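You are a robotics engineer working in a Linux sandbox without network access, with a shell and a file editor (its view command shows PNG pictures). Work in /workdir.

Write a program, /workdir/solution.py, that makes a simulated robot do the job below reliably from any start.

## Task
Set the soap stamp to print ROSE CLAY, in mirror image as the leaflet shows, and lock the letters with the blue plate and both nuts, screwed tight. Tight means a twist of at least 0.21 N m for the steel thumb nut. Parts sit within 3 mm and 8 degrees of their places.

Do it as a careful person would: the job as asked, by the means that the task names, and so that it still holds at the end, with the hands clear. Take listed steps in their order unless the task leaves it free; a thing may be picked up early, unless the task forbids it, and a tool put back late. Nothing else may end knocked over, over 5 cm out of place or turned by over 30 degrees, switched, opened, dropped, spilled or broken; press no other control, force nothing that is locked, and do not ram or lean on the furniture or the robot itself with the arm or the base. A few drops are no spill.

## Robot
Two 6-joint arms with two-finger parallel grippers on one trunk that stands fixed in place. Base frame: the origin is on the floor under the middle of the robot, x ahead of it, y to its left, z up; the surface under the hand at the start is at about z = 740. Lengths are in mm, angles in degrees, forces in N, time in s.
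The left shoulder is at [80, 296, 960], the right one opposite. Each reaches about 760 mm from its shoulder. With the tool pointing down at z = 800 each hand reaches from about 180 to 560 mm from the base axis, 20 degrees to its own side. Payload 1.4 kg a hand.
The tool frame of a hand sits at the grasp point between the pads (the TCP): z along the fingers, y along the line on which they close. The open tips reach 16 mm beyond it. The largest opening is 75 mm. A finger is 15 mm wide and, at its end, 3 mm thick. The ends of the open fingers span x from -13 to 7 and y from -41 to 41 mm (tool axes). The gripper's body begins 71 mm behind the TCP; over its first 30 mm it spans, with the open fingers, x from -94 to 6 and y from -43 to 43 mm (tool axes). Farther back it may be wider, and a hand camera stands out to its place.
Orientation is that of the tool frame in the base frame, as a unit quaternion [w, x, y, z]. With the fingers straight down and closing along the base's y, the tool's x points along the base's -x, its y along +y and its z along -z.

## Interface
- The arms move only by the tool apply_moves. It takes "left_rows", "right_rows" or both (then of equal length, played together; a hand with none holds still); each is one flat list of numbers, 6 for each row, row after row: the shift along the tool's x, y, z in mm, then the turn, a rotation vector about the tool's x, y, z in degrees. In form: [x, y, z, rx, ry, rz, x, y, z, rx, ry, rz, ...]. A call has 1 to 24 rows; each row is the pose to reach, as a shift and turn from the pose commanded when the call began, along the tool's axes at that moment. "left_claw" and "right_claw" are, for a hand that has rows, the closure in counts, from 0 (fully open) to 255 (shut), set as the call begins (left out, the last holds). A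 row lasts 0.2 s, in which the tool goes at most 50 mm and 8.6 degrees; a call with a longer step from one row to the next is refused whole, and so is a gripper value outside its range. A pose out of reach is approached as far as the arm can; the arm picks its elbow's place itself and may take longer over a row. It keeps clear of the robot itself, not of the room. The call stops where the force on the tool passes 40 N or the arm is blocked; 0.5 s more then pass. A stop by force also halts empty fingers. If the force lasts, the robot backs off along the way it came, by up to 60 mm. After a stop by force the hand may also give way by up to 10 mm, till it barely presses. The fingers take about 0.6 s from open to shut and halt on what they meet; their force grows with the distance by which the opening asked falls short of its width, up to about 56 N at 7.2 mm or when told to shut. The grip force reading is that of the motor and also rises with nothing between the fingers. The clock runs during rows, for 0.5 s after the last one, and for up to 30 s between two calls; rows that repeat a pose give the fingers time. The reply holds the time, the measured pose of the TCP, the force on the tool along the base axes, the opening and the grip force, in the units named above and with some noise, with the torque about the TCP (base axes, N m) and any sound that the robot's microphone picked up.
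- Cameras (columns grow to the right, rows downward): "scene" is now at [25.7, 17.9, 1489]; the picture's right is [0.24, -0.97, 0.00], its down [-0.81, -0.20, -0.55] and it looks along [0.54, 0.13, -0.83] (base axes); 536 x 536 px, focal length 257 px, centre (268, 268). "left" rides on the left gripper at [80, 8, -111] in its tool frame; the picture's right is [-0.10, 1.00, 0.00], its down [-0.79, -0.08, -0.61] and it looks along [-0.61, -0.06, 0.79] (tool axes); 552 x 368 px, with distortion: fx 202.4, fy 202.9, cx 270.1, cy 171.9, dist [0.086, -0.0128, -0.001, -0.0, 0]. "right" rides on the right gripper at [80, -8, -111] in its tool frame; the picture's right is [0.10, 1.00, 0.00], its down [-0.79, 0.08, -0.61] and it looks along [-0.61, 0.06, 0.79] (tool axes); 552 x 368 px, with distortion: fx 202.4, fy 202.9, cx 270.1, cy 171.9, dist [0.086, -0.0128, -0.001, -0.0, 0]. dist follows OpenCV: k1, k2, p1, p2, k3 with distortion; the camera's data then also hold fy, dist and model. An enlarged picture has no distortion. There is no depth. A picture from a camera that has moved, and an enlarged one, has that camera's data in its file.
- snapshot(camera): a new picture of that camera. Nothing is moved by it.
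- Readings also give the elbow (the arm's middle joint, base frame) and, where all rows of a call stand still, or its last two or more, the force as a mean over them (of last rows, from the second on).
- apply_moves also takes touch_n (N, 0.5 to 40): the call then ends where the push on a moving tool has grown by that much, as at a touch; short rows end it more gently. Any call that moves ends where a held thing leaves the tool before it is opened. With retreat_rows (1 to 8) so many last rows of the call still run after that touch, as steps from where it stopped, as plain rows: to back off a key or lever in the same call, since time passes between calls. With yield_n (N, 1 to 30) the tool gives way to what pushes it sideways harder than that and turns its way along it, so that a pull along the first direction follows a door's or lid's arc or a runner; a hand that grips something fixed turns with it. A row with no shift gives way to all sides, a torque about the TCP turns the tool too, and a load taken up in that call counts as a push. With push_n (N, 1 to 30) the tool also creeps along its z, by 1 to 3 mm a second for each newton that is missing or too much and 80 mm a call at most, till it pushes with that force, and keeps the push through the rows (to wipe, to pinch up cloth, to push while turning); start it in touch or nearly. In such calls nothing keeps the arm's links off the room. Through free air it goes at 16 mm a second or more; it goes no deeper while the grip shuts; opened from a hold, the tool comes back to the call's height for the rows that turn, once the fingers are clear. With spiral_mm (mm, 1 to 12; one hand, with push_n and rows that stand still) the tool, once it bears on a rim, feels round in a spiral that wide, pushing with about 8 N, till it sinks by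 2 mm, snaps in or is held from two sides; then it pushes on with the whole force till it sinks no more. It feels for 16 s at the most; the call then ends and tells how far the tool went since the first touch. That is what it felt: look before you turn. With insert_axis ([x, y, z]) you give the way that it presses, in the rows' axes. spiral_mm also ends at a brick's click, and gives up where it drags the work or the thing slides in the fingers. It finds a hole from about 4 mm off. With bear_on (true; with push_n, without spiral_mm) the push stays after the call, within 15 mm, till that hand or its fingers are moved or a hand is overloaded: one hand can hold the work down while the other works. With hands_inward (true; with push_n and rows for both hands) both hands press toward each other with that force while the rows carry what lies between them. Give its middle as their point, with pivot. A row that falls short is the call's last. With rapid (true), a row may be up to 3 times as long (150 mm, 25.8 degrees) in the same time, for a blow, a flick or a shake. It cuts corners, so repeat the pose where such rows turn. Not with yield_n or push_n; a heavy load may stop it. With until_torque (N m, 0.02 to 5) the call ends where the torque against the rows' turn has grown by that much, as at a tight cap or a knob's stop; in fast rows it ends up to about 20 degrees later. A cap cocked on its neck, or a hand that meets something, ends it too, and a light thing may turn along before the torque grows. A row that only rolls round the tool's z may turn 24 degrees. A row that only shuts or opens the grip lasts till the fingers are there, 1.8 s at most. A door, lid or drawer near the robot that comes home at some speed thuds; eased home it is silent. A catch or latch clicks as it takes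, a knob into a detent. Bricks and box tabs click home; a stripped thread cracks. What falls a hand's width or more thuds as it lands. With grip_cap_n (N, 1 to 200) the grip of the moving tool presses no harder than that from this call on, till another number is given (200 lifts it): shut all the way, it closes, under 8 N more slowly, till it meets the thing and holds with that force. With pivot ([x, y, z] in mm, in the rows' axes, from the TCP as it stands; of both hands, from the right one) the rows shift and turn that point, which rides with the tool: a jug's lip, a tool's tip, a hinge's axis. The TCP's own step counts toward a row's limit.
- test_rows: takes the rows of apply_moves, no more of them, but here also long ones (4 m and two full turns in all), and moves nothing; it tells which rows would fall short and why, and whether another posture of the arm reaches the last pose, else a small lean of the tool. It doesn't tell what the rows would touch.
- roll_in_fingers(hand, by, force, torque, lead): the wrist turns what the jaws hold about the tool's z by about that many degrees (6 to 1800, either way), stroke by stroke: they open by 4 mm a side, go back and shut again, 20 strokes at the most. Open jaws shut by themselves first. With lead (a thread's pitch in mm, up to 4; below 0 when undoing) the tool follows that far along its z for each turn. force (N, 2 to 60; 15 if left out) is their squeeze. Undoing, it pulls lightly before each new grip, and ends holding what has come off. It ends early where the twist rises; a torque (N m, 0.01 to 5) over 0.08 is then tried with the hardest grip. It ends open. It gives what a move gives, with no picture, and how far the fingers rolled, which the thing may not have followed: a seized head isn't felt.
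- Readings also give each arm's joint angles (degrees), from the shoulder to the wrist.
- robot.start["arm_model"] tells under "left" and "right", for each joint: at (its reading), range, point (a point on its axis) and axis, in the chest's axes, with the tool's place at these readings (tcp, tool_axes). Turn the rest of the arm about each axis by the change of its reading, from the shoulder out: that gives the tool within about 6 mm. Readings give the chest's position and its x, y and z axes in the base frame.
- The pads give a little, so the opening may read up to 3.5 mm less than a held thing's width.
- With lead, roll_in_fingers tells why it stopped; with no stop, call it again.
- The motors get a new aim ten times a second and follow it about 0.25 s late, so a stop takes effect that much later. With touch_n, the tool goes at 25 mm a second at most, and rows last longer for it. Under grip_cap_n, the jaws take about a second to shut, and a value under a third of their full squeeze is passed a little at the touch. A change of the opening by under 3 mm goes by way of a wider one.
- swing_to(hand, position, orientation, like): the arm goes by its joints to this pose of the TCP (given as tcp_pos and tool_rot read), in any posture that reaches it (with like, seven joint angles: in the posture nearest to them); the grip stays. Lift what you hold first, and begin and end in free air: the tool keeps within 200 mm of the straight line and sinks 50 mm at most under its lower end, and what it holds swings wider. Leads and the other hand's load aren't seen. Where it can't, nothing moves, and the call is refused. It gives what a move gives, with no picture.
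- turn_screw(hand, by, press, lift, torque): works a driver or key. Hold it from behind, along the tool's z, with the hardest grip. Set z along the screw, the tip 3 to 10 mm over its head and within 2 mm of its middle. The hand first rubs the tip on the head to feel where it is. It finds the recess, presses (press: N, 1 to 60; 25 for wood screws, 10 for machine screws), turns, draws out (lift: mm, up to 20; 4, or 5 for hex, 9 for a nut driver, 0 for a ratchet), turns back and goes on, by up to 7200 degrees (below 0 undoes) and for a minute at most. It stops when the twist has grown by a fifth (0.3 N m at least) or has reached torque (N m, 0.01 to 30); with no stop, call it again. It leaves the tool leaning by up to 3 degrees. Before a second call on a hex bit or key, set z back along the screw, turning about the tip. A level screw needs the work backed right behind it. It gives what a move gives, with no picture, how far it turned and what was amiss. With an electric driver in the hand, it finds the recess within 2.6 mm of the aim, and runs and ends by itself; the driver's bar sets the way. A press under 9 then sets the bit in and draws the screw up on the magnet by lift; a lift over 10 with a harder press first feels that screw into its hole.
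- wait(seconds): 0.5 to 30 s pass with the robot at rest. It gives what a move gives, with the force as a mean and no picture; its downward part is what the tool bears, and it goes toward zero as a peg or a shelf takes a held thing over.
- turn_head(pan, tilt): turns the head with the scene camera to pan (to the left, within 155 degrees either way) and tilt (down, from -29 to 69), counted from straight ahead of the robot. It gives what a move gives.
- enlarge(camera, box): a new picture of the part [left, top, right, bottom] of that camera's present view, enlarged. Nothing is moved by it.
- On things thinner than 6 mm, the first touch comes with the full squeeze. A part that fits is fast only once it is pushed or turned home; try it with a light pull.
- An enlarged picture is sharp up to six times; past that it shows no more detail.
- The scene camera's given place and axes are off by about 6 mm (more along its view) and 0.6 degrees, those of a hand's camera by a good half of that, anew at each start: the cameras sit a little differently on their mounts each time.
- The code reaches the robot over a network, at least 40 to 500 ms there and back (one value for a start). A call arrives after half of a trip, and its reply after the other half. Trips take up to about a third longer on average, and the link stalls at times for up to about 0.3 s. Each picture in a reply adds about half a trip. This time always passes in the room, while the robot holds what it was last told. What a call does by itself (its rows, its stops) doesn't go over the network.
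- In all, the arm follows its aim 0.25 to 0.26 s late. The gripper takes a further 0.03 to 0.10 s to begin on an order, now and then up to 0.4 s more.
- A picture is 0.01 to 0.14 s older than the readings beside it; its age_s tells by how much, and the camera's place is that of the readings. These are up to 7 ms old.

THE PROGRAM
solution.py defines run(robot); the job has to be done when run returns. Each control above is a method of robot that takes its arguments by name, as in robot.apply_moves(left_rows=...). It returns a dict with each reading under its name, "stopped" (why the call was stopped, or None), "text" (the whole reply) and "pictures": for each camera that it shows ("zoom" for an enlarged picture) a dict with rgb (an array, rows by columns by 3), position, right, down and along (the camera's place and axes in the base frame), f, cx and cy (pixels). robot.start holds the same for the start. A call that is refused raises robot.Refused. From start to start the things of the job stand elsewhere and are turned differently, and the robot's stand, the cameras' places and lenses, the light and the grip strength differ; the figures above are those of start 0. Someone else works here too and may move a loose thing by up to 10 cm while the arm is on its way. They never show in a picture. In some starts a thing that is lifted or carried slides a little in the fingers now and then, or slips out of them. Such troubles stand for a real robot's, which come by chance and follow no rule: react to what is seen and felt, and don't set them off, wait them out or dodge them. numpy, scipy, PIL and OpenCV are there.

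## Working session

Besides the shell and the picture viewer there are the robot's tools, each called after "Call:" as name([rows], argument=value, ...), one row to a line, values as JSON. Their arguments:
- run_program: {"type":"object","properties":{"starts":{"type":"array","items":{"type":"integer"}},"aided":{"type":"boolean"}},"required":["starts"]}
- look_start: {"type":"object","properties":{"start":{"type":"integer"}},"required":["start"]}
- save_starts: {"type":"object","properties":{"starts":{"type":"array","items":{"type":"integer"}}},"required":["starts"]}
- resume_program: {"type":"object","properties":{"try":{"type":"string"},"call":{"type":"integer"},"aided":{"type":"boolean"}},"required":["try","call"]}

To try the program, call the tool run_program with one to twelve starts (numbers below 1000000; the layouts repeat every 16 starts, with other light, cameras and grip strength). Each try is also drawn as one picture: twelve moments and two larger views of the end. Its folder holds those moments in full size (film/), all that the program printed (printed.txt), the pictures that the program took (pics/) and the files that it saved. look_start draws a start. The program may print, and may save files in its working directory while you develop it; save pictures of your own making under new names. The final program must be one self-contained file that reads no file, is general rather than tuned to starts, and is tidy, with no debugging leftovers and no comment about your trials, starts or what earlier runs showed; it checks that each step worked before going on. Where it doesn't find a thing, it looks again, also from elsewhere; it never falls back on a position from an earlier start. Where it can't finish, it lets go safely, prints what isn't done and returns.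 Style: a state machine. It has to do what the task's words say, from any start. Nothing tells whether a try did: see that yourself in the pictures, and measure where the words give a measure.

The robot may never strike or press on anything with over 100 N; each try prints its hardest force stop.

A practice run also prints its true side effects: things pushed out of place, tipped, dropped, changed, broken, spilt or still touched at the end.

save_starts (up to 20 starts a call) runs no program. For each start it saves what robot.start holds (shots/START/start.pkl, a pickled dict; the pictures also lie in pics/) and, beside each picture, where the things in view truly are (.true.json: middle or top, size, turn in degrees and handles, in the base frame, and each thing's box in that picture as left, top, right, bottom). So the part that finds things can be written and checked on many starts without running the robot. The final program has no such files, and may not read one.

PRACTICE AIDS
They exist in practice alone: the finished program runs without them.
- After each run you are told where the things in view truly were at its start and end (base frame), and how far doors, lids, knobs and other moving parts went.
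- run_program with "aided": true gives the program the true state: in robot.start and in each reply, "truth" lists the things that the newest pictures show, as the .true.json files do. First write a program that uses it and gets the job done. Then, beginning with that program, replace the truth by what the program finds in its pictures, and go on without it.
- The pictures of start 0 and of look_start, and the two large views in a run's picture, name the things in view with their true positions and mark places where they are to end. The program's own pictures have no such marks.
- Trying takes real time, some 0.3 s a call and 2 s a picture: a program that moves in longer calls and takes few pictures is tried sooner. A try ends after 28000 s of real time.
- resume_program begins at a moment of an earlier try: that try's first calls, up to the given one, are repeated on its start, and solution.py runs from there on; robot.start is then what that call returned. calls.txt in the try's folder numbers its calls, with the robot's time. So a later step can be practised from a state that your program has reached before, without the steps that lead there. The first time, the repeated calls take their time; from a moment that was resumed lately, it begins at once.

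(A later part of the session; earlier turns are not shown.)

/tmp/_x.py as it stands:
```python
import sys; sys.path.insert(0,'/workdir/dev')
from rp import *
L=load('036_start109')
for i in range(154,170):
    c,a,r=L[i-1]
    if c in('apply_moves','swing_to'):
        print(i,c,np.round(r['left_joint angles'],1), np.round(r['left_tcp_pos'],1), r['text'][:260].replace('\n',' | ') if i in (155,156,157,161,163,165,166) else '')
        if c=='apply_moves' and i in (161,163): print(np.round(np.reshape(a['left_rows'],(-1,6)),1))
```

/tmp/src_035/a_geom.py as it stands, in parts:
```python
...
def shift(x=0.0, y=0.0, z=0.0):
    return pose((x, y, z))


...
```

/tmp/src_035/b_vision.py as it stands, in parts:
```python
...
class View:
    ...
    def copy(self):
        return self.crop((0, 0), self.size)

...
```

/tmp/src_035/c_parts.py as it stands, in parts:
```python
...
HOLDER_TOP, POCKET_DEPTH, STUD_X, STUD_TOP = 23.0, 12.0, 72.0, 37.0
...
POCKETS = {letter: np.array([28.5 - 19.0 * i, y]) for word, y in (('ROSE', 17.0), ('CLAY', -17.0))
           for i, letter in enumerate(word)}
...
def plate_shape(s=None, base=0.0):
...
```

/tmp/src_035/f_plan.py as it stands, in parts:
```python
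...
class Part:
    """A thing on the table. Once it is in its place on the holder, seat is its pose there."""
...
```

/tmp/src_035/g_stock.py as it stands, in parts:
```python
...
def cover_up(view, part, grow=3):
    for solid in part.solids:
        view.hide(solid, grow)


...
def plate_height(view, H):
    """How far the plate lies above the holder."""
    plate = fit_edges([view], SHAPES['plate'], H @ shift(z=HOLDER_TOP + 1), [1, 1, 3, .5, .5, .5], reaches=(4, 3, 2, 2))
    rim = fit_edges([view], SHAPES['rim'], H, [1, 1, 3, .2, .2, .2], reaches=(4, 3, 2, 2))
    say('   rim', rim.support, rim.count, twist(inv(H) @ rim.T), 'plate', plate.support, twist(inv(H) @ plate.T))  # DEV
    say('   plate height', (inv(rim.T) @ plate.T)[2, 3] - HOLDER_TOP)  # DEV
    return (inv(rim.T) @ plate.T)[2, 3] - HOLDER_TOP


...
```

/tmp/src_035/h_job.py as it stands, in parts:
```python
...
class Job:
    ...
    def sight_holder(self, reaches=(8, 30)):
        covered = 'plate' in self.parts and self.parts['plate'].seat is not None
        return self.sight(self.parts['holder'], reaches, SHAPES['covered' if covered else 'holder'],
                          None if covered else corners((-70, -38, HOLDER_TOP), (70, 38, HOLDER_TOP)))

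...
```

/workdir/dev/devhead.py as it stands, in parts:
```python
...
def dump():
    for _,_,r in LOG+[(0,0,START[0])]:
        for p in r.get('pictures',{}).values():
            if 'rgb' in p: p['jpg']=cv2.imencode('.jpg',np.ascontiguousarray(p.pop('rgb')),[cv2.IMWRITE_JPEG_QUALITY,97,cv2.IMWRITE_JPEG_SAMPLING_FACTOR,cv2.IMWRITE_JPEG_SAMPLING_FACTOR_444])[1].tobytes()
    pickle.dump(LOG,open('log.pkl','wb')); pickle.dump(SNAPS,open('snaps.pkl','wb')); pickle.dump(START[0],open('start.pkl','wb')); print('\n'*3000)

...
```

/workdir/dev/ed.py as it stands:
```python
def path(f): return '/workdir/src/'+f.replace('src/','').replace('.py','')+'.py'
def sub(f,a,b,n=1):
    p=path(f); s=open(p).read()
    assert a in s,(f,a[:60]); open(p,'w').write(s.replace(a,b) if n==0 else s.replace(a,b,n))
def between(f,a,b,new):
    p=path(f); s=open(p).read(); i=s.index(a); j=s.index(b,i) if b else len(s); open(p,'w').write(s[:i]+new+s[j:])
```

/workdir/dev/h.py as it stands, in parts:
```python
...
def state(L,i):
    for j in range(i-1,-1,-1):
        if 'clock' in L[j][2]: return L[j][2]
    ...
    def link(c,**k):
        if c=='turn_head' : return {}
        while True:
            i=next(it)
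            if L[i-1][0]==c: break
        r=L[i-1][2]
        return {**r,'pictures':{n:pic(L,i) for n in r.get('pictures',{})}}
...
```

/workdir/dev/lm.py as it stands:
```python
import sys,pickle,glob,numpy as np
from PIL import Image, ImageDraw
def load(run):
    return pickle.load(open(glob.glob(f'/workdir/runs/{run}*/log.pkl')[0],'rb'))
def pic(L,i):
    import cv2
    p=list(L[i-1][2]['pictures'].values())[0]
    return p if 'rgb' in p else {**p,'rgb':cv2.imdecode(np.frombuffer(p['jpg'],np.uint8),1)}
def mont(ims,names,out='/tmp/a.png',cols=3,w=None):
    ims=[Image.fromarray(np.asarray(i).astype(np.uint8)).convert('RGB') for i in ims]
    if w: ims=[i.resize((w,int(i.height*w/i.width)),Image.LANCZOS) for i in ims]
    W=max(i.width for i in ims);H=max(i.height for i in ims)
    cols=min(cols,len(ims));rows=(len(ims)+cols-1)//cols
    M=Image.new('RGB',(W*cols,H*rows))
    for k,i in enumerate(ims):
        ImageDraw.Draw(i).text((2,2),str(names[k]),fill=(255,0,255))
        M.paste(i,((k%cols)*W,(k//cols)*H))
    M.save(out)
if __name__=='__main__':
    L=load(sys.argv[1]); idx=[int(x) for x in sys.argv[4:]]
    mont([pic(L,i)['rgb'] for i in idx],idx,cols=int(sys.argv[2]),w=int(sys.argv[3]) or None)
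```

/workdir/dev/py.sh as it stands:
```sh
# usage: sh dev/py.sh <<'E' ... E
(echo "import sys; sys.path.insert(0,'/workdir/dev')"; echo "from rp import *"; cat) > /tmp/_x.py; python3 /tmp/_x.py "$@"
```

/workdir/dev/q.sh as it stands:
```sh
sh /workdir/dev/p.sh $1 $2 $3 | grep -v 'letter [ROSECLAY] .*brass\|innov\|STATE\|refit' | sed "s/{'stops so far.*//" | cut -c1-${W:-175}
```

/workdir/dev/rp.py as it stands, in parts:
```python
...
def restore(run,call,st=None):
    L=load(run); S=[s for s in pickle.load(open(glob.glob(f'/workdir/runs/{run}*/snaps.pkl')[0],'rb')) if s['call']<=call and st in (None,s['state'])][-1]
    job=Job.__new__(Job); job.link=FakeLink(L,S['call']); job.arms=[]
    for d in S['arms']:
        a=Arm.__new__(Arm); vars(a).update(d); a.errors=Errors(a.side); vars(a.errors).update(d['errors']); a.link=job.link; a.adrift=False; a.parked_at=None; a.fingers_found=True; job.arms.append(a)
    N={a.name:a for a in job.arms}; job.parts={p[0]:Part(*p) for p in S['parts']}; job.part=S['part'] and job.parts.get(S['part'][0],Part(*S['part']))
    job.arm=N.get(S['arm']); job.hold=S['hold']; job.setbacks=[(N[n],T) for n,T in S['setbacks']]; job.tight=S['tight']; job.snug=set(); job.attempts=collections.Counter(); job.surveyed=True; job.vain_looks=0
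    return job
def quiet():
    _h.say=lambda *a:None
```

```bash
cd /workdir; cat src/f_plan.py
```

```text
# ---------------------------------------------------------------- things and the room round them

SOLIDS = {'holder': [corners((-92, -38, 0), (92, 38, HOLDER_TOP + 2))]
          + [corners((x - 4, -4, 0), (x + 4, 4, STUD_TOP)) for x in (STUD_X, -STUD_X)],
          'rest': [corners((x - 6, -36, 0), (x + 6, 36, REST_TOP)) for x in (50, -50)],
          'block': [corners((-7, -9, 0), (7, 9, LETTER_TOP))],
          'plate': [corners((-88, -29, 0), (88, 29, PLATE_TOP))],
          'nut': [corners((-13, -13, 0), (13, 13, NUT_TOP))]}


class Part:
    """A thing on the table. Once it is in its place on the holder, seat is its pose there."""

    def __init__(self, name, kind, T, seat=None):
        self.name, self.kind, self.T, self.seat = name, kind, T, seat

    @property
    def solids(self):
        return [carry(self.T, solid) for solid in SOLIDS[self.kind]]

    @property
    def corners(self):
        return np.vstack(self.solids)

    @property
    def place(self):
        return self.T[:3, 3]

    @property
    def upright(self):
        return tilt_of(self.T) < 25

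    @property
    def shape(self):
        return SHAPES[self.kind if self.upright else 'fallen ' + self.kind]

    @property
    def top(self):
        return self.place[2] + SOLIDS[self.kind][0][-1, 2]

    def covers(self, place, margin=0.0):
        """Whether this place lies over the part."""
        return (np.abs(carry(inv(self.T), place)[:2]) < SOLIDS[self.kind][0][-1, :2] + margin).all()


class Obstacles:
    """Solids, each taken as an upright box that reaches down to the table."""

    def __init__(self, solids):
        boxes = [cv2.minAreaRect(np.float32(solid[:, :2])) for solid in solids]
        self.middles, self.halves = (np.array([box[i] for box in boxes]).reshape(-1, 2) / (i + 1) for i in (0, 1))
        self.axes = np.array([turn(Z, box[2])[:2, :2] for box in boxes]).reshape(-1, 2, 2)
        self.tops = np.array([solid[:, 2].max() for solid in solids])

    def gaps(self, points):
        """How near each box comes to each point."""
        local = (points[None, :, :2] - self.middles[:, None]) @ self.axes
        return np.maximum((np.abs(local) - self.halves[:, None]).max(2), points[:, 2] - self.tops[:, None])

    def clearance(self, points, floor=0.0):
        return self.gaps(points)[self.tops > floor + 3].min(initial=99.0)


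def grid(low, high, pitch):
    sides = [np.linspace(a, b, int(np.ceil(abs(b - a) / pitch)) + 1) for a, b in zip(low, high)]
    return np.array(list(itertools.product(*sides)))


@functools.lru_cache
def hand_points(opening):
    """Points on the fingers, the gripper's body and the camera, in the tool's frame."""
    depths, backs, widths = np.array(FINGER[::-1]).T
    points = [grid((-105, -43, -71), (6, 43, -71), 15), grid((-105, -43, -101), (-105, 43, -71), 15),
              grid((68, -32, -123), (92, 32, -99), 13)]
    for z, side in itertools.product((16, 11, 5, -2, -11, -22, -34, -46, -58), (1, -1)):
        inner, outer = opening / 2, opening / 2 + np.interp(z, depths, widths)
        points.append(grid((np.interp(z, depths, backs), side * inner, z), (7, side * outer, z), 12))
    return np.vstack(points)


def about(point, R):
    return shift(*point) @ R @ shift(*-np.asarray(point, float))


# ---------------------------------------------------------------- ways to hold a part

PAD = 11.0
Grip = collections.namedtuple('Grip', 'width openings heights offsets twists tilt foot lean')
GRIPS = {'block': Grip(13.3, (36, 24), (23.5, 21), (0,), (0, 12, -12, 24, -24), 18, 8, 20),
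         'nut': Grip(28.2, (50, 40), (11, 9), (0,), (0,), 10, 14, 42),
         'plate': Grip(57.5, (75,), (2, 2), (0, 25, -25, 68, -68), (0, 9, -9, 18, -18), 10, 88, 8)}
TILTS = (-32, -15, 0, 10, 20, 30, 40, 48, 56)
Grasp = collections.namedtuple('Grasp', 'cost tool hold opening')


def lowest(tool, opening=30):
    return carry(tool, hand_points(opening))[:, 2].min()


def grasps(part):
    """Ways to take a part: the tool's pose, and the part's pose in the tool once the jaws have squared it."""
    grip, T = GRIPS[part.kind], part.T
    floor = part.corners[:, 2].min() + 1.5
    if part.kind == 'plate':
        floor = max(floor - 4.5, TABLE - 1)
    turns = {'block': range(0, 360, 90), 'plate': (0, 180), 'nut': range(0, 360, 20)}[part.kind]
    sides = [(turn(Z, a), grip.heights[not part.upright], grip.openings, grip.twists, 0.0) for a in turns]
    if part.kind == 'block':
        sides += [(turn(X, a), LETTER_TOP / 2, (52,), (0, 12, -12), 1.0) for a in (90, -90)]
    for (side, height, openings, twists, extra), offset, tilt in itertools.product(sides, grip.offsets, TILTS):
        across, point = (T @ side)[:3, 1], carry(T, (offset, 0, height))
        if abs(across[2]) > 0.5 or (part.upright and tilt < 0):
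            continue
        tool = shift(*point) @ downward(np.degrees(np.arctan2(-across[0], across[1])), tilt) @ shift(z=-PAD)
        raised = max(0.0, floor - lowest(tool))
        if raised > 7:
            continue
        tool = shift(z=raised) @ tool
        squared = about(point, turn(np.cross(across, tool[:3, 1]), np.degrees(1))) @ T
        hold = inv(tool) @ squared @ (side if part.kind == 'nut' else np.eye(4))
        for twisted, opening in itertools.product(twists, openings):
            cost = abs(tilt - grip.tilt) / 25 + (twisted / 16) ** 2 + abs(offset) / 40 + 1.5 * (opening != openings[0])
            yield Grasp(cost + extra, about(point, turn(Z, twisted)) @ tool, hold, opening)


def tilt_in(hold):
    """The tool's tilt when the part that it holds stands upright."""
    return np.degrees(np.arctan2(-hold[0, 2], -hold[2, 2]))


def setting(kind, hold, T):
    """The tool's pose that sets the held part down at this pose, or so near to it that it rights itself."""
    tool, grip = T @ inv(hold), GRIPS[kind]
    lean = np.clip(tilt_in(inv(tool)), -32, 52 if tilt_of(T) < 25 else 46) - tilt_in(inv(tool))
    if abs(lean) > grip.lean or abs(tool[2, 1]) > 0.4:
        return None
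    edge = T[:3, 3] - grip.foot * np.sign(lean) * np.cross(tool[:3, 1], Z)
    return about(edge, turn(tool[:3, 1], -lean)) @ tool


# ---------------------------------------------------------------- ways into the holder
# A way is a row of steps in the holder's frame, from where the part hovers to where it is pressed home.
# Each step is a pose of the part and the force with which it is to press there.

Step = collections.namedtuple('Step', 'pose force')


def seats(part):
    if part.kind == 'nut':
        return [shift(x, 0, HOLDER_TOP + PLATE_TOP) for x in (STUD_X, -STUD_X)]
    if part.kind == 'plate':
        return [flat(0, 0, HOLDER_TOP, half) for half in (0, 180)]
    halves = (0, 180) if part.name in 'OS' else (0,)
    return [flat(*POCKETS[part.name], HOLDER_TOP - POCKET_DEPTH, half) for half in halves]


def block_way(seat, toward):
    """One corner of the foot dips into the pocket and is pushed into the pocket's corner; then the block
    is righted and sinks."""
    toward = np.array(toward)
    keys = [  # lean, shift toward that corner in x and y, height over the rim, sideways and downward force
        (1, 0, -7, 8, 0, 0), (1, -5.5, -7, 7, 0, 0), (1, -5.5, -7, 4, 0, 0), (1, -5.5, -7, 1, 0, 0),
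        (1, -5.5, -7, -1, 0, 2), (1, -5.5, -7, -1.5, 0, 4), (1, -4, -5, -2, 0.5, 5), (1, -2, -2.5, -2.5, 1.2, 5),
        (1, 0, 0, -3, 2, 5), (1, 0, 0, -3.5, 3.3, 5), (1, 0, 0, -4, 4.5, 5), (1, 0, 0, -4, 4.5, 5),
        (.75, 0, 0, -4.5, 4.5, 6), (.5, 0, 0, -5, 4, 6), (.25, 0, 0, -6, 3.5, 7), (0, 0, 0, -7, 2.5, 7),
        (-.2, 0, 0, -8, 1, 8), (0, 0, 0, -10, -1, 7), (0, 0, 0, -11, 0, 6), (0, 0, 0, -11, 0, 6)]
    return [Step(shift(*(seat[:2, 3] + toward * (x, y)), HOLDER_TOP + z)
                 @ about(np.r_[toward * (7, 9), 0], turn((-11 * toward[1], 13 * toward[0], 0), lean))
                 @ pose(axes=seat[:3, :3]), np.r_[push * toward, -down]) for lean, x, y, z, push, down in keys]


def plate_way(seat, side):
    """One long bar goes down beside a row of letters; the plate slides along until the row is in its window,
    is drawn against it, and is then levelled and stirred down over the studs."""
    keys = [(22, 4, z, 0, 0, down) for z, down in ((50, 0), (45, 0), (40, 0), (37, 2), (36, 4), (36, 4))]
    keys += [(22, 4, 36, 5 * np.sin(a), 0, 4) for a in np.radians(np.arange(20, 361, 20))]
    keys += [(22, 2, 35, 0, -1.5, 4), (22, 0, 34, 0, -3.5, 4), (22, 0, 34, 0, -3.5, 4)]
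    keys += [(max(0, 22 - 2 * i), 0, min(34, 40 - 0.8 * i), 3.5 * np.sin(0.9 * i), -3.5 * np.cos(0.9 * i), 6)
             for i in range(1, 20)] + [(0, 0, 24, 0, 0, 6)] * 2
    return [Step(shift(0, side * y, z) @ about((0, side * 24.5, 0), turn(X, -side * roll)) @ pose(axes=seat[:3, :3]),
                 np.array([along, side * across, -down])) for roll, y, z, along, across, down in keys]


def nut_way(seat, start, sweep):
    """The nut is set on the stud's end, stirred until it finds it, and turned."""
    keys = [(0, 6, 0, 0, 0), (0, 3, 0, 0, 0), (0, 0, 0, 0, 1), (0, -1, 0, 0, 4), (0, -1, 0, 0, 4)]
    keys += [(0, -1, r * np.cos(0.7 * i), r * np.sin(0.7 * i), 4) for i, r in enumerate(np.linspace(1.2, 3.5, 20))]
    keys += [(a, -1, 0, 0, 5) for a in np.linspace(0, sweep, int(sweep / 7.5) + 2)]
    return [Step(flat(*seat[:2, 3], STUD_TOP + z, start - a), np.array([x, y, -down])) for a, z, x, y, down in keys]


HAND_CORNERS = np.vstack([corners((-105, -43, -101), (6, 43, -71)), corners((68, -32, -123), (92, 32, -99))])
TRUNK_FRONT = (174, 882)  # x and z within which no part of a hand can go
LAST_RESORT = 8.0


def meets_trunk(reading):
    return (carry(reading, HAND_CORNERS)[:, ::2] < TRUNK_FRONT).all(1).any()


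def distance(side, places):
    return norm(np.asarray(places)[..., :2] - (60, 300 * side))


def outward(side, place):
    """The heading from this shoulder to the place."""
    return np.degrees(np.arctan2(place[1] - 300 * side, place[0] - 60))


def strain(arm, tool):
    """The cost of working at this pose: small where the joints have room, endless where they have not."""
    if joint_room(arm.side, tool) < -15:
        return np.inf
    reading = arm.reading_for(tool)
    if meets_trunk(reading):
        return np.inf
    out = unit((reading[:3, 3] - (60, 300 * arm.side, 0)) * (1, 1, 0))
    for spare, cost in ((8, 0.0), (1, LAST_RESORT)):
        room = min(joint_room(arm.side, shift(*(spare * out + up * Z)) @ reading) for up in (0, 25))
        if room > 1.5:
            return cost + max(0.0, 20 - room) ** 2 / 150 + max(0.0, 245 - reading[0, 3]) / 6
    return np.inf


def stroke(arm, axis, hold):
    """The heading at which a stroke on a nut at this place begins, and how far it can turn."""
    middle = outward(arm.side, axis)
    free = [a for a in range(0, 101, 20)
            if all(strain(arm, flat(*axis, middle + s * a) @ inv(hold)) < LAST_RESORT for s in (1, -1))]
    half = max((a for i, a in enumerate(free) if a == 20 * i), default=0)
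    return middle + half, 2 * half


# ---------------------------------------------------------------- what to do with a part

Move = collections.namedtuple('Move', 'cost arm grasp spot')
Way = collections.namedtuple('Way', 'cost seat steps')
Nudge = collections.namedtuple('Nudge', 'cost arm start step')
NOWHERE = Move(np.inf, None, None, None)


def cheapest(options, default=None):
    return min((option for option in options if option.cost < np.inf), key=lambda option: option.cost, default=default)


class Planner:
    """Plans for one part among the others. Tool poses at which something went wrong before cost more."""

    def __init__(self, arms, part, parts, holder, setbacks=(), keep_free=()):
        self.arms, self.part, self.H, self.setbacks, self.keep_free = arms, part, holder, setbacks, keep_free
        self.others = [other for other in parts if other is not part]
        self.obstacles = Obstacles([solid for other in self.others for solid in other.solids])
        self.known_ways = {}

    def shunned(self, arm, tool):
        return 2.0 * sum(by is arm and norm(twist(inv(T) @ tool) / [30, 30, 30, 7, 7, 7]) < 1 for by, T in self.setbacks)

    def effort(self, arm, tool, opening, floor=TABLE):
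        """The cost of having the open hand at this pose."""
        cost = strain(arm, tool)
        if cost < np.inf:
            gap = self.obstacles.clearance(carry(tool, hand_points(opening)), floor)
            cost += np.inf if gap < -2 else max(0.0, 10 - gap) ** 2 / 20 + self.shunned(arm, tool)
        return cost

    def ways(self, arm, hold):
        part, tilt = self.part, tilt_in(hold)
        taken = [other.seat[:3, 3] for other in self.others if other.seat is not None and other.kind == part.kind]
        if abs(hold[1, 1]) < 0.9 or not (5 if part.kind == 'block' else -8) < tilt < (43 if part.kind == 'plate' else 33):
            return
        for seat in seats(part):
            if part.kind == 'block':
                for toward in itertools.product((1, -1), repeat=2):
                    crowded = any(norm(place - seat[:3, 3] - 19 * toward[0] * X) < 1 for place in taken)
                    yield 4.0 * crowded, seat, block_way(seat, toward)
            elif part.kind == 'plate':
                yield from ((abs(tilt) / 20, seat, plate_way(seat, side)) for side in (1, -1))
            elif not any(norm(place - seat[:3, 3]) < 1 for place in taken):
                start, sweep = stroke(arm, carry(self.H, seat[:3, 3] + 8 * Z), hold)
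                if sweep >= 120:
                    yield (200 - sweep) / 40, seat, nut_way(seat, start - yaw_of(self.H), sweep)

    def way(self, arm, hold):
        """The best way for this arm to put the part in its place, held like that."""
        key = (arm.name,) + tuple(np.round(hold[:3].ravel(), 1))
        if key not in self.known_ways:
            options, best = [], Way(np.inf, None, None)
            for cost, seat, steps in self.ways(arm, hold):
                first, last = (self.H @ step.pose @ inv(hold) for step in (steps[0], steps[-1]))
                cost += max(strain(arm, first), strain(arm, last)) + self.shunned(arm, first)
                options.append(Way(cost, seat, steps))
            for way in sorted(options, key=lambda way: way.cost):
                if way.cost < best.cost:
                    best = cheapest([best, way._replace(cost=way.cost + 5 * self.hampered(arm, hold, way))], best)
            self.known_ways[key] = best
        return self.known_ways[key]

    def hampered(self, arm, hold, way):
        """Whether the arm lacks the room to push sideways as the way asks."""
        aims = (pressing(arm.side, arm.reading_for(self.H @ P @ inv(hold)), self.H[:3, :3] @ force)
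                for P, force in way.steps[::2] if norm(force[:2]) > 3.4)
        return any(meets_trunk(aim) or joint_room(arm.side, aim) < 0.5 for aim in aims)

    def picks(self):
        """The best way for each arm to come by each hold."""
        best, floor = {}, self.part.corners[:, 2].min()
        for grasp, arm in itertools.product(list(grasps(self.part)), self.arms):
            key = (arm.name,) + tuple(np.round(grasp.hold[:3].ravel(), 1))
            if grasp.cost < best.get(key, NOWHERE).cost:
                cost = grasp.cost + self.effort(arm, grasp.tool, grasp.opening, floor)
                best[key] = cheapest([best.get(key, NOWHERE), Move(cost, arm, grasp, None)], NOWHERE)
        return sorted((move for move in best.values() if move.arm), key=lambda move: move.cost)

    def direct(self, picks):
        return cheapest([move._replace(cost=move.cost + self.way(move.arm, move.grasp.hold).cost) for move in picks],
                        NOWHERE)

    def by_the_table(self, picks):
        """Where to stand the part so that it can then be taken to its place, or else where to lay it
        so that it can then be stood up."""
        postures = [np.eye(4)] + ([] if self.part.upright else LYING[self.part.kind])
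        return next((move for posture in postures for move in [self.set_aside(picks, posture)] if move.arm), NOWHERE)

    def set_aside(self, picks, posture):
        kind = self.part.kind
        lying = Part(self.part.name, kind, shift(z=TABLE) @ posture)

        def onward(arm, hold):
            if lying.upright:
                return self.way(arm, hold).cost
            return np.inf if setting(kind, hold, np.eye(4)) is None else 0.0

        finals = {(arm.name,) + tuple(np.round(grasp.hold[:3].ravel(), 1)):
                  Move(grasp.cost + onward(arm, grasp.hold), arm, grasp, None)
                  for grasp in reversed(list(grasps(lying))) for arm in self.arms}
        finals, picks = ([move for arm in self.arms for move in sorted(
            (m for m in moves if m.arm is arm and m.cost < np.inf), key=lambda m: m.cost)[:6]]
            for moves in (finals.values(), [m for m in picks if setting(kind, m.grasp.hold, posture) is not None]))
        if not picks:
            return NOWHERE
        spots = grid((270, -420, TABLE), (540, 460, TABLE), 22)
        crowd = Obstacles([solid for other in self.others for solid in other.solids] + list(self.keep_free))
        room = crowd.gaps(spots - 99 * Z).min(0)
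        awkward = sum(np.min([m.cost + (distance(m.arm.side, spots) - 420).clip(0) / 40 for m in moves], 0)
                      for moves in (picks, finals) if moves)
        awkward = awkward + (75 - room).clip(0) / 20 + (norm(spots - self.H[:3, 3]) + norm(spots - self.part.place)) / 500
        found = []
        for i in [i for i in awkward.argsort() if room[i] > 38][:60]:
            options = [self.through(flat(*spots[i], yaw) @ posture, picks, finals, crowd) for yaw in range(0, 360, 30)]
            found += [move._replace(cost=move.cost + awkward[i] / 2) for move in options if move.arm]
            if len(found) > 12:
                break
        return cheapest(found, NOWHERE)

    def through(self, T, picks, finals, crowd):
        body = carry(T, grid(*SOLIDS[self.part.kind][0][[0, -1]], 10))
        if crowd.clearance(body - 99 * Z) < 22 or body[:, 0].min() < AREA[0, 0] + 45:
            return NOWHERE
        after = 0.0
        if finals:
            after = min(m.cost + self.effort(m.arm, T @ inv(m.grasp.hold), m.grasp.opening) for m in finals)
        if after == np.inf:
            return NOWHERE
        headings = range(0, 360, 60) if self.part.kind == 'nut' else (0,)
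        tools = [(m, T @ turn(Z, a), setting(self.part.kind, m.grasp.hold, T @ turn(Z, a))) for m in picks for a in headings]
        return cheapest([m._replace(cost=m.cost + after + self.effort(m.arm, tool, m.grasp.opening), spot=spot)
                         for m, spot, tool in tools if tool is not None], NOWHERE)

    def best(self, picks):
        """Straight to its place where that goes well, else by way of a spot on the table."""
        direct = self.direct(picks)
        if direct.cost < 3.5:
            return direct
        detour = self.by_the_table(picks)
        return cheapest([direct, detour._replace(cost=detour.cost / 2 + 2.5)], NOWHERE)

    def nudge(self):
        """How to push the part with the shut fingers to where there is room and reach to grip it."""
        part, options = self.part, []
        body, floor = carry(part.T, grid(*SOLIDS[part.kind][0][[0, -1]], 7)), part.corners[:, 2].min()
        letters = Obstacles([other.corners for other in self.others if other.kind == 'block' and other.seat is None])
        for heading in range(0, 360, 15):
            steps = np.outer(range(0, 80, 10), turn(Z, heading)[:3, 0])
            gaps, spared = (np.array([crowd.clearance(body + step, floor) for step in steps])
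                            for crowd in (self.obstacles, letters))
            for i in range(3, len(steps)):
                end = part.place + steps[i]
                if spared[1:i + 1].min() > min(spared[0] - 1, 20) and in_area(end - 60 * X):
                    options.append(((min(gaps[0], 8) - gaps[:i + 1]).clip(0).max() + max(0.0, 40 - gaps[i]) / 6 + i / 10
                                    + max(0.0, min(distance(1, end), distance(-1, end)) - 480) / 25, steps[i]))
        nudges, itself, middle = [], Obstacles(part.solids), np.r_[body.mean(0)[:2], floor + 5]
        for (cost, step), arm, tilt, aside in itertools.product(sorted(options, key=lambda option: option[0])[:40],
                                                                self.arms, (0, 20, 40), range(-60, 61, 30)):
            tool = downward(outward(arm.side, middle) + aside, tilt)
            starts = (shift(*middle - back * unit(step)) @ tool @ shift(z=-17) for back in range(16, 120, 4))
            start = next((T for T in starts if itself.clearance(carry(T, hand_points(0)), floor) > 3), tool)
            step = step + (middle - carry(start, 17 * Z)) * 0.4
            efforts = (self.effort(arm, T, 0, floor) for T in (start, shift(*step) @ start))
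            nudges.append(Nudge(cost + tilt / 30 + abs(aside) / 60 + sum(efforts), arm, start, step))
        return cheapest(nudges)


# ---------------------------------------------------------------- bringing the holder within reach

Drag = collections.namedtuple('Drag', 'cost arm tools poses blockers')
TRAIL, WORK_REACH = 115.0, 500.0


def overreach(H, reach):
    """By how much the pockets and the studs lie farther from the shoulders than this, at the worst."""
    pockets, studs = carry(H, corners((-29, -17, 0), (29, 17, 0))), carry(H, [(x, 0, 0) for x in (STUD_X, -STUD_X)])
    return max(min(distance(side, pockets).max() for side in (1, -1)),
               np.minimum(distance(1, studs), distance(-1, studs)).max()) - reach


def trailed(H, end, heading, length):
    """The holder's poses, 10 mm apart, while the stud at this end is drawn along a straight line."""
    stud, along, poses = carry(H, (end * STUD_X, 0, 0)), end * H[:3, 0], [H]
    step = 10 * turn(Z, heading)[:3, 0]
    for _ in range(int(length / 10)):
        stud, along = stud + step, unit(step + TRAIL * along)
        poses.append(flat(*(stud - STUD_X * along), np.degrees(np.arctan2(end * along[1], end * along[0]))))
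    return poses


def plan_drag(arms, holder, parts, movable):
    """How to draw the holder nearer by a stud, and which of the movable parts are in the way."""
    loose = [part for part in parts if part is not holder and part.seat is None]
    points = [np.vstack([grid(*solid[[0, -2]], 12) for solid in SOLIDS[part.kind]]) for part in loose]
    owner = np.repeat(np.arange(len(loose)), [len(p) for p in points])
    points = np.vstack([carry(part.T, p) for part, p in zip(loose, points)] + [np.zeros((0, 3))])
    options = []
    for end, heading in itertools.product((1, -1), range(0, 360, 12)):
        poses, blockers = trailed(holder.T, end, heading, 300), set()
        pushed = max(0.0, -end * holder.T[:3, 0] @ turn(Z, heading)[:3, 0])
        gaps = [(np.abs(carry(inv(P), points)[:, :2]) - (92, 38)).max(1) for P in poses]
        for i, P in enumerate(poses[1:], 1):
            blockers |= {loose[k] for k in owner[gaps[i] < np.minimum(gaps[0] - 0.5, 12 + 0.6 * i)]}
            if blockers - set(movable) or carry(P, SOLIDS['holder'][0])[:, 0].min() < AREA[0, 0] + 40 or pushed * i > 5:
                break
            handed = sum(min(distance(side, part.place) - 540, 1) > 0 or distance(side, P[:3, 3]) > WORK_REACH - 35
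                         for part in movable for side in [max((1, -1), key=lambda s: -distance(s, part.place))])
            cost = (max(0.0, overreach(P, WORK_REACH - 25)) / 4 + max(0.0, overreach(P, WORK_REACH - 70)) / 50 + i / 12
                    + abs(wrap(yaw_of(P) - yaw_of(holder.T))) / 60 + 2 * pushed + len(blockers) + 0.4 * handed
                    + max(0.0, 275 - carry(P, SOLIDS['holder'][0])[:, 0].min()) / 15)
            if overreach(P, 0) < overreach(holder.T, 0) - 15:
                options.append((cost, end, poses[:i + 1], sorted(blockers, key=lambda part: part.name)))
    for cost, end, poses, blockers in sorted(options, key=lambda option: option[0])[:200]:
        drags = []
        for arm, heading, tilt in itertools.product(arms, range(0, 360, 30), (10, 20, 30, 40)):
            hold = shift(end * STUD_X, 0, HOLDER_TOP + 8) @ downward(heading, tilt) @ shift(z=-PAD)
            tools = [P @ hold for P in poses]
            drags.append(Drag(tilt / 20 + max(strain(arm, tools[i]) for i in (0, len(tools) // 2, -1)), arm, tools,
                              poses, blockers))
        if cheapest(drags):
            return cheapest(drags)
    return None
```

```bash
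cd /workdir; for r in runs/02[5-9]_* runs/03[0-46]_*; do grep -H "plate height" $r/printed.txt 2>/dev/null | awk -v r=$(basename $r) '{sub(/.*printed.txt:/,""); printf "%s %s %s; ", r, $1, $NF}'; done | fold -w 220; echo; head -c 1500 dev/h.py; cat dev/p.sh; cat dev/tr.py
```

```text
026_start39 366 -0.06; 031_start47 403 -0.55; 031_start48 491 -0.19; 031_start49 570 -0.83; 031_start50 420 0.29; 031_start51 329 0.31; 031_start52 491 -0.14; 032_start64 284 -0.21; 032_start65 213 -0.19; 032_start66 292
 0.21; 032_start67 237 0.34; 032_start68 364 -0.28; 032_start69 271 -0.36; 032_start70 478 0.12; 032_start71 212 0.11; 032_start72 273 -0.37; 032_start73 292 -0.05; 032_start74 243 -0.45; 032_start75 239 0.05; 036_start1
09 267 -0.0; 036_start114 294 3.5; 036_start114 302 3.47; 036_start114 310 3.23; 036_start115 243 2.96; 036_start115 251 2.96; 036_start115 259 3.01; 036_start118 257 2.14; 036_start118 265 1.98; 036_start118 273 1.79; 
import sys,glob,os
sys.path.insert(0,'/workdir/dev')
from lm import *
LOG=[];START=[]
def say(*a): print(*[round(float(x),2) if isinstance(x,(float,np.floating)) else np.round(x,2) if isinstance(x,list) else x for x in a])
def trace(*a): pass
for f in sorted(glob.glob('/workdir/src/[a-y]_*.py')): exec(compile(open(f).read(),f,'exec'))
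np.set_printoptions(precision=2,suppress=True,linewidth=200)
def camT(p): 
    M=np.c_[p['right'],p['down'],p['along']]; u,_,v=np.linalg.svd(M); return pose(p['position'],u@v)
def mkview(p,white=(130,120,95)): return View(p,camT(p),np.array(white,np.float32))
def draw(p,view,fit,k=2,crop=None,shape=None):
    im=cv2.resize(np.ascontiguousarray(p['rgb']),None,fx=k,fy=k,interpolation=cv2.INTER_CUBIC)
    im=(255*(im/255.)**.75).astype(np.uint8); im[cv2.resize(view.free,None,fx=k,fy=k)==0]//=2
    pts=[]
    for v,index,at,normal,offset,strength in fit.notes:
        if v is not view: continue
        for a,n,o,s in zip(at,normal,offset,strength):
            c=(0,255,0) if abs(o)<1.5 and s>.04 else (255,0,255)
            cv2.circle(im,tuple(((a+.5)*k*16-8).astype(int)),16,c,-1,cv2.LINE_AA,4); pts.append(a*k)
    if crop and pts:
        pts=np.array(pts); lo=np.maximum(pts.min(0)-crop,0).astype(int); hi=(pts.max(0)+crop).astype(int); im=im[lo[1]:hi[1],lo[0]:hi[0]]
    return im
def truth(L,i,name):
    for j in range(i-1,-1,-1):
        for t in L[j][2].get('truth',[]):
            if t['name']==name: return t
def state(L,i):
    for j in range(i# usage: p.sh RUN [from [to]] : printed lines by call number
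f=$(ls -d /workdir/runs/$1*/printed.txt | head -1)
grep -v '^$' $f | awk -v a=${2:-0} -v b=${3:-99999} '{ if ($1+0==$1) n=$1; if (n>=a && n<=b) print }' | sed -e 's/  */ /g' -e 's/\[ /[/g' -e 's/ \]/]/g' | cut -c1-${W:-210}
import sys; sys.path.insert(0,'/workdir/dev')
from lm import *
L=load(sys.argv[1]); lo,hi=int(sys.argv[2]),int(sys.argv[3]); names=sys.argv[4:]
last=None
for i in range(lo,hi+1):
    c,a,r=L[i-1]
    s=' '.join(f"{t['name'].replace('letter ','').replace(' block','').split()[-1]}{[int(x) for x in t['centre']]}y{t['yaw']:.0f}t{t.get('tilt')}" for t in r.get('truth',[]) if any(n in t['name'] for n in names))
    if s!=last: print(i,c[:5],s)
    last=s
```

```bash
cd /workdir; cat src/b_vision.py | sed -n 1,241p
```

```text
# ---------------------------------------------------------------- edge models

DARK, BRASS, RED, BLUE, ANY = range(5)
CONTRAST = np.array([[-.33, -.34, -.33], [1, 0, -1], [1, -1, 0], [-.8, 0, .8], [0, 0, 0]], np.float32)


class Shape:
    """Points on the edges of a part, each with the edge's direction, the way into the surface that it
    bounds, that surface's colour against what lies beyond, and the faces that must or must not be seen."""

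    def __init__(self):
        self.rows = []

    def line(self, a, b, inward, colour, seen=Z, unseen=(0, 0, 0), pitch=3.0, trim=0.8, weight=1.0):
        a, b = np.array(a, float), np.array(b, float)
        length, along = norm(b - a), unit(b - a)
        count = max(1, int(round((length - 2 * trim) / pitch)))
        step = (length - 2 * trim) / count
        for i in range(count):
            self.rows.append(np.r_[a + along * (trim + step * (i + .5)), along * step, inward, seen, unseen, colour, weight])

    def frame(self, centre, half_x, half_y, side, colour, **more):
        for sign in (1, -1):
            for out, along, reach, half in ((X, Y, half_x, half_y), (Y, X, half_y, half_x)):
                middle = np.array(centre, float) + sign * reach * out
                self.line(middle - half * along, middle + half * along, -side * sign * out, colour, **more)

    def ring(self, centre, radius, side, colour, count, **more):
        for a in np.arange(count) * 2 * np.pi / count:
            out, along = np.array([np.cos(a), np.sin(a), 0]), np.array([-np.sin(a), np.cos(a), 0])
            middle, half = np.array(centre, float) + radius * out, min(np.pi / count, .15) * radius
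            self.line(middle - half * along, middle + half * along, -side * out, colour, trim=0, pitch=99, **more)

    def done(self):
        rows = np.array(self.rows)
        self.at, self.along, self.inward, self.seen, self.unseen = (rows[:, i:i + 3] for i in range(0, 15, 3))
        self.colour, self.weight = rows[:, 15].astype(int), rows[:, 16]
        return self


# ---------------------------------------------------------------- pictures

class View:
    """A picture without distortion, in colours that make the table grey, with its camera's pose."""

    def __init__(self, picture, camera, white):
        self.rgb = np.asarray(picture['rgb'], np.float32) / white
        self.f, self.centre = picture['f'], np.array([picture['cx'], picture['cy']]) - 0.5
        self.camera = camera
        self.size = np.array(self.rgb.shape[1::-1])
        self.free = np.ones(self.rgb.shape[:2], np.uint8)

    def crop(self, low, high):
        low, high = np.clip(low, 0, self.size - 8).astype(int), np.clip(high, 8, self.size).astype(int)
        part, box = copy.copy(self), np.s_[low[1]:max(high[1], low[1] + 8), low[0]:max(high[0], low[0] + 8)]
        part.rgb, part.free, part.centre = self.rgb[box], self.free[box].copy(), self.centre - low
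        part.size = np.array(part.free.shape[::-1])
        return part

    def copy(self):
        return self.crop((0, 0), self.size)

    def around(self, points, margin):
        at = self.project(points)
        return self.crop(at.min(0) - margin, at.max(0) + margin)

    def coloured(self, colour):
        """The mask of the pixels that have this colour."""
        r, g, b = cv2.GaussianBlur(self.rgb, (0, 0), 1.0).transpose(2, 0, 1) + 0.04
        red = r > 2.2 * g
        return ({BRASS: (r > 2.0 * b) & (g > 1.5 * b) & ~red, RED: red, BLUE: (b > 2.6 * r) & (b > 1.3 * g)}[colour]
                & (self.free > 0)).astype(np.uint8)

    def unlike_ground(self):
        """The mask of the pixels that differ from what is commonest round them."""
        rgb = cv2.GaussianBlur(self.rgb, (0, 0), 1.5)
        ground = cv2.medianBlur((100 * rgb).clip(0, 255).astype(np.uint8), 141) / 100
        change = np.log((rgb + 0.05) / (ground + 0.05))
        mask = (np.hypot(change.mean(2), 3 * (change[..., 0] - change[..., 2])) > 0.25) & (self.free > 0)
        return cv2.morphologyEx(mask.astype(np.uint8), cv2.MORPH_CLOSE, np.ones((7, 7), np.uint8))

    def pixels(self, points):
        """Pixels of points given in the camera's frame."""
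        return self.f * points[..., :2] / np.maximum(points[..., 2:], 1.0) + self.centre

    def project(self, points):
        return self.pixels(carry(inv(self.camera), points))

    def scale(self, place):
        """Pixels to the millimetre at this place."""
        return self.f / carry(inv(self.camera), place)[2]

    def on_level(self, pixels, z):
        rays = np.concatenate([(pixels - self.centre) / self.f, np.ones(np.shape(pixels)[:-1] + (1,))], -1)
        rays = rays @ self.camera[:3, :3].T
        return self.camera[:3, 3] + rays * (z - self.camera[2, 3]) / np.minimum(rays[..., 2:], -1e-3)

    def paint(self, mask, points, value, grow=0):
        hull = cv2.convexHull(np.clip(self.project(points), -5000, 5000).round().astype(np.int32))
        cv2.fillConvexPoly(mask, hull, value)
        if grow:
            cv2.polylines(mask, [hull], True, value, 2 * grow + 1)

    def hide(self, points, grow=2):
        """Leave out what the hull of these points covers."""
        self.paint(self.free, points, 0, grow)

    def shows(self, pixels, margin=3):
        inside = ((pixels > margin) & (pixels < self.size - 1 - margin)).all(-1)
        at = np.clip(pixels, 0, self.size - 1).round().astype(int)
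        return inside & (self.free[at[..., 1], at[..., 0]] > 0)

    def sample(self, pixels, image=None):
        image = self.rgb if image is None else image
        points = np.asarray(pixels, np.float32).reshape(-1, 2)
        padded = np.vstack([points, np.zeros((-len(points) % 1024, 2), np.float32)]).reshape(-1, 1024, 2)
        got = cv2.remap(image, padded, None, cv2.INTER_LINEAR, borderMode=cv2.BORDER_REPLICATE)
        return got.reshape(-1, *image.shape[2:])[:len(points)].reshape(pixels.shape[:-1] + image.shape[2:])


def visible_edges(view, shape, T):
    """Indices, pixels, image directions and inward image normals of the edge points that the view shows."""
    C = inv(view.camera) @ T
    sight = unit(inv(C)[:3, 3] - shape.at)
    points = carry(C, shape.at)
    at = view.pixels(points)
    index = np.flatnonzero(((shape.seen * sight).sum(1) > 0.03) & ((shape.unseen * sight).sum(1) <= 0)
                           & view.shows(at))
    at, points = at[index], points[index]
    along = view.pixels(points + shape.along[index] @ C[:3, :3].T) - at
    normal = unit(along[:, ::-1] * [-1, 1])
    inward = view.pixels(points + 0.1 * shape.inward[index] @ C[:3, :3].T) - at
    return index, at, along, normal * np.where((inward * normal).sum(1) < 0, -1, 1)[:, None]


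def edge_strength(change, level, colour):
    """How well a change of colour across an edge, at this brightness, agrees with the expected one."""
    signed = np.einsum('n...c,nc->n...', change, CONTRAST[colour])
    unsigned = np.hypot(change.mean(-1), 1.5 * (change[..., 0] - change[..., 2]))
    either = (colour == ANY).reshape((-1,) + (1,) * (signed.ndim - 1))
    return np.where(either, unsigned, signed) / (level + 0.12)


def find_edges(view, at, along, normal, colour, reach):
    """Offset along the normal (pixels) and strength of the best edge near each point."""
    step = max(0.5, reach / 12)
    offsets = np.arange(-int(reach / step) - 4, int(reach / step) + 5) * step
    spots = (at[:, None, None] + offsets[None, :, None, None] * normal[:, None, None]
             + np.linspace(-.45, .45, 7)[None, None, :, None] * along[:, None, None])
    profile = view.sample(spots).mean(2)
    change = (profile[:, 4:] + profile[:, 3:-1] - profile[:, 1:-3] - profile[:, :-4]) / 2
    offsets = offsets[2:-2]
    strength = edge_strength(change, profile.mean((1, 2))[:, None], colour)
    peak = (strength[:, 1:-1] >= strength[:, :-2]) & (strength[:, 1:-1] >= strength[:, 2:])
    best = 1 + (peak * np.sqrt(strength[:, 1:-1].clip(0)) * np.exp(-.5 * (offsets[1:-1] / reach) ** 2)).argmax(1)
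    before, top, after = (strength[np.arange(len(at)), best + i] for i in (-1, 0, 1))
    nudge = (0.5 * (after - before) / np.maximum(2 * top - before - after, 1e-6)).clip(-1, 1)
    return offsets[best] + nudge * step, np.where((top >= before) & (top >= after), top, 0).clip(0)


class Fit:
    def __init__(self, T, support, count, information):
        self.T, self.support, self.count, self.information = T, support, count, information

    def merit(self):
        return self.support * np.sqrt(self.count)


def fit_edges(views, shape, start, spread, prior=None, reaches=(10, 6, 4, 2.5, 2, 2)):
    """The pose that lays the shape's edges on those of the pictures. The spread (mm and degrees in the
    part's own axes) tells how far it may lie from the prior pose."""
    T, prior, stiffness = start, start if prior is None else prior, np.diag(1 / np.square(spread))
    support, count, information = 0.0, 0, np.zeros((6, 6))
    for reach in reaches:
        slopes, offsets, weights, notes = [], [], [], []
        for view in views:
            index, at, along, normal = visible_edges(view, shape, T)
            if len(index) == 0:
                continue
            offset, strength = find_edges(view, at, along, normal, shape.colour[index], reach)
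            moved = [view.project(carry(T @ untwist(d), shape.at[index])) - at for d in 0.01 * np.eye(6)]
            slopes.append(np.stack([(m * normal).sum(1) * 100 for m in moved], 1))
            offsets.append(offset)
            weights.append(np.c_[shape.weight[index], strength ** 2 / (strength ** 2 + 0.04 ** 2)])
            notes.append((view, index, at, normal, offset, strength))  # DEV
        if not slopes:
            return Fit(start, 0.0, 0, information)
        J, offset, (importance, clarity) = np.vstack(slopes), np.concatenate(offsets), np.vstack(weights).T
        apart, step = twist(inv(T) @ prior), np.zeros(6)
        for width in np.geomspace(reach, max(0.6, reach / 4), 5):
            w = importance * clarity / (1 + ((offset - J @ step) / width) ** 2) ** 2
            information = J.T @ (J * w[:, None]) / (width + 0.6) ** 2
            step = np.linalg.solve(information + stiffness, J.T @ (w * offset) / (width + 0.6) ** 2 + stiffness @ apart)
        T = T @ untwist(step)
        support = np.average(clarity * (np.abs(offset - J @ step) < 1.5), weights=importance)
        count = len(offset)
    fit = Fit(T, support, count, information)
    fit.notes = notes  # DEV
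    return fit


def search_edges(view, shape, guesses, reach, blur=2.0):
    """Slide the shape's outline over the picture from each guess; the poses found, the best first."""
    smooth = cv2.GaussianBlur(view.rgb, (0, 0), blur)
    level = cv2.GaussianBlur(view.rgb.mean(2), (0, 0), 2 * blur)
    slope = np.dstack([cv2.Sobel(smooth, cv2.CV_32F, *d, scale=blur * 2.5 / 8) for d in ((1, 0), (0, 1))])
    slope *= (view.free / (level + 0.12))[..., None]
    steps = np.arange(-int(reach / blur), int(reach / blur) + 1) * blur
    slides = np.stack(np.meshgrid(steps, steps), -1).reshape(-1, 2)
    slides = slides[norm(slides) <= reach + 1e-6]
    everywhere = copy.copy(view)
    everywhere.free = np.ones_like(view.free)
    found = []
    for T in guesses:
        index, at, _, normal = visible_edges(everywhere, shape, T)
        if len(index) < 8:
            continue
        keep = np.linspace(0, len(index) - 1, min(len(index), 120)).astype(int)
        index, at, normal = index[keep], at[keep], normal[keep].astype(np.float32)
        spots = (at[:, None] + slides[None]).round().astype(int)
        both = slope[spots[..., 1].clip(0, view.size[1] - 1), spots[..., 0].clip(0, view.size[0] - 1)]
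        change = both[..., :3] * normal[:, None, :1] + both[..., 3:] * normal[:, None, 1:]
        strength = edge_strength(change, 0.88, shape.colour[index])
        score = np.average(strength / (np.abs(strength) + 0.15), 0, shape.weight[index])
        C = inv(view.camera) @ T
        C[:2, 3] += slides[score.argmax()] * C[2, 3] / view.f
        found.append((score.max(), view.camera @ C, T))
    return sorted(found, key=lambda f: -f[0])


def blobs(mask, smallest):
    """The pixels of each connected piece of a mask, the largest first."""
    count, labels, stats, _ = cv2.connectedComponentsWithStats(mask)
    pieces = []
    for i in sorted(range(1, count), key=lambda i: -stats[i, 4]):
        left, top, width, height, area = stats[i]
        if area >= smallest:
            pieces.append(np.argwhere(labels[top:top + height, left:left + width] == i)[:, ::-1] + (left, top))
    return pieces
```

```bash
cd /workdir; sh dev/py.sh <<'E'
import re,glob,os
quiet()
cases=[]
for d in sorted(glob.glob('runs/03[1246]_*')):
    for l in open(d+'/printed.txt'):
        m=re.match(r'\s*(\d+)\s+plate height\s+(\S+)',l)
        if m: cases.append((os.path.basename(d),int(m[1]),float(m[2])))
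import rp
bare=plate_shape(None,1e-6)
out=[]
for run,call,old in cases:
    try:
        job=restore(run,call-1,'press_plate')
    except Exception as e:
        print(run,'no snaps',e); continue
    L=job.link.L; job.link.i=call-1; job.link.readings=state(L,call)
    try: view=job.sight_holder()
    except Exception as e:
        print(run,call,'fail',repr(e)); continue
    H=job.H
    a=plate_height(view,H)
    v2=view.copy()
    for p in job.parts.values():
        if p.kind=='block' and p.seat is not None: cover_up(v2,p)
    b=plate_height(v2,H)
    out.append((run,call,v2,H))
    print(run,call,old,round(a,2),round(b,2))
pickle.dump(out,open('/tmp/ph.pkl','wb')) if False else None
E
```

```text
031_start47 403 -0.55 -0.02 -0.37
031_start48 491 -0.19 0.13 -0.17
031_start49 570 -0.83 -0.28 -0.81
031_start50 420 0.29 1.93 0.23
031_start51 329 0.31 2.68 0.4
031_start52 491 -0.14 0.22 0.16
032_start64 284 -0.21 -0.16 -0.25
032_start65 213 -0.19 0.48 -0.11
032_start66 292 0.21 2.51 0.25
032_start67 237 0.34 2.85 0.23
032_start68 364 -0.28 -0.13 -0.5
032_start69 271 -0.36 -0.16 -0.34
032_start70 478 0.12 2.01 0.09
032_start71 212 0.11 0.45 -0.04
032_start72 273 -0.37 -0.36 -0.53
032_start73 292 -0.05 1.92 0.02
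032_start74 243 -0.45 0.15 -0.4
032_start75 239 0.05 1.09 0.27
036_start109 267 -0.0 -0.01 -0.19
036_start114 294 3.5 3.51 0.01
036_start114 302 3.47 3.47 0.01
036_start114 310 3.23 3.09 -0.02
036_start115 243 2.96 3.02 0.66
036_start115 251 2.96 2.88 0.3
036_start115 259 3.01 2.7 0.13
036_start118 257 2.14 1.93 0.15
036_start118 265 1.98 1.79 -0.05
036_start118 273 1.79 2.06 0.21
```

```bash
cd /workdir; python3 - <<'E'
import sys; sys.path.insert(0,'dev')
from ed import *
sub('src/g_stock.py','''    """How far the plate lies above the holder."""
''','''    """How far the plate lies above the holder."""
    for centre in POCKETS.values():
        cover_up(view, Part('letter', 'block', H @ shift(*centre, HOLDER_TOP - POCKET_DEPTH)))
''')
E
grep -n -A6 "def plate_height" src/g_stock.py; W=200 sh dev/q.sh 036_start115 196 216; ls runs/035_start118; cat runs/035_start118/printed.txt | cut -c1-220; grep -n -i "stop" runs/035_start118/calls.txt | head -20; sed -n 1,5p runs/035_start118/calls.txt | cut -c1-200
```

```text
34:def plate_height(view, H):
35-    """How far the plate lies above the holder."""
36-    for centre in POCKETS.values():
37-        cover_up(view, Part('letter', 'block', H @ shift(*centre, HOLDER_TOP - POCKET_DEPTH)))
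38-    plate = fit_edges([view], SHAPES['plate'], H @ shift(z=HOLDER_TOP + 1), [1, 1, 3, .5, .5, .5], reaches=(4, 3, 2, 2))
39-    rim = fit_edges([view], SHAPES['rim'], H, [1, 1, 3, .2, .2, .2], reaches=(4, 3, 2, 2))
40-    say('   rim', rim.support, rim.count, twist(inv(H) @ rim.T), 'plate', plate.support, twist(inv(H) @ plate.T))  # DEV
201 plate 0.99 [309.52 -130.88 11.6 0.01 0.19 172.11] home 0.2 [-1.22 -0.3 0.27 -0.01 0.05 0.04]
201 SURVEY K(473,405,740,-88) T(603,405,740,-87) holder(506,271,740,-74) rest(462,-62,740,98) plate(462,-62,756,98) R*(530,249,751,-74) O*(525,267,751,-74) S*(520,285,751,-74) E*(515,303,751,-74) C*(4
201 MOVE plate left 1.4 tilt 20.0 None
202 333.6s l n20 {'left_claw': 0} [458.2 -57.4 807.5] err [-3.7 0.6 0.] [0.2 -0.1 0.2] F [1.9 -2.2 0.5] op 74.9 
203 sight plate 15 0.95 208 [-4.05 -1.67 2.8 0.15 0.33 0.18]
204 335.9s l n6 {} [465.8 -63.1 774.2] err [-1.1 -2.2 3.9] [-0.1 -0.5 0.2] F [-0.2 -0.2 0.4] op 74.9 
205 337.0s l n2 {} [460. -56.2 760.5] err [-4. 1.7 -6.2] [0.8 0.5 0.2] F [-5.4 2.9 0.2] op 74.9 
206 338.1s l n2 {} [466.1 -63.4 778.6] err [-1. -1.4 2.3] [-0.1 -0.5 0.2] F [-11.2 9.6 0.4] op 74.9 
207 339.2s l n2 {} [460.6 -56.8 762.3] err [-3.5 1.9 -6.] [0.8 0.5 0.2] F [3.1 -1.8 -1.2] op 74.9 
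208 340.3s l n2 {} [468.6 -63.7 780.6] err [2. -1.6 4.4] [-0.3 -0.7 0.1] F [-2.6 3. 0.3] op 74.9 
pick: the hand does not get down to plate
209 341.4s l n2 {} [468.3 -63.1 779.7] err [-0.3 0.6 -1.] [0.3 0.2 0.1] F [-0.5 0.3 0.1] op 74.9 
210 343.6s l n8 {'left_claw': 0} [468.7 -63.3 842.1] err [-0.3 0.8 -3.2] [0.1 0.1 0.1] F [-1.4 1.2 -0.2] op 74.9 
211 348.4s l n20 {'left_claw': 0} [254.6 482.8 961.1] err [4.6 2.8 1.1] [-0.4 0.2 -0.3] F [1.3 1.1 1.2] op 74.9 
calls.txt
film
film.png
pics
printed.txt
solution.py
pick: the jaws have missed A
recover: stopped in row 2 (left hand): the held thing left the tool; the commanded pose is now the measured one
set_down: stopped in row 6 (right hand): the force on the tool passed its limit at 40 N (the readings are from after the stop); the commanded pose is now the measured one
set_down: stopped in row 6 (right hand): the force on the tool passed its limit at 40 N (the readings are from after the stop); the commanded pose is now the measured one
pick: plate is not where it was
pick: the hand does not get down to plate
1 0.1 s snapshot
2 0.4 s snapshot
3 3.0 s apply_moves
4 3.8 s swing_to
5 5.1 s apply_moves
```

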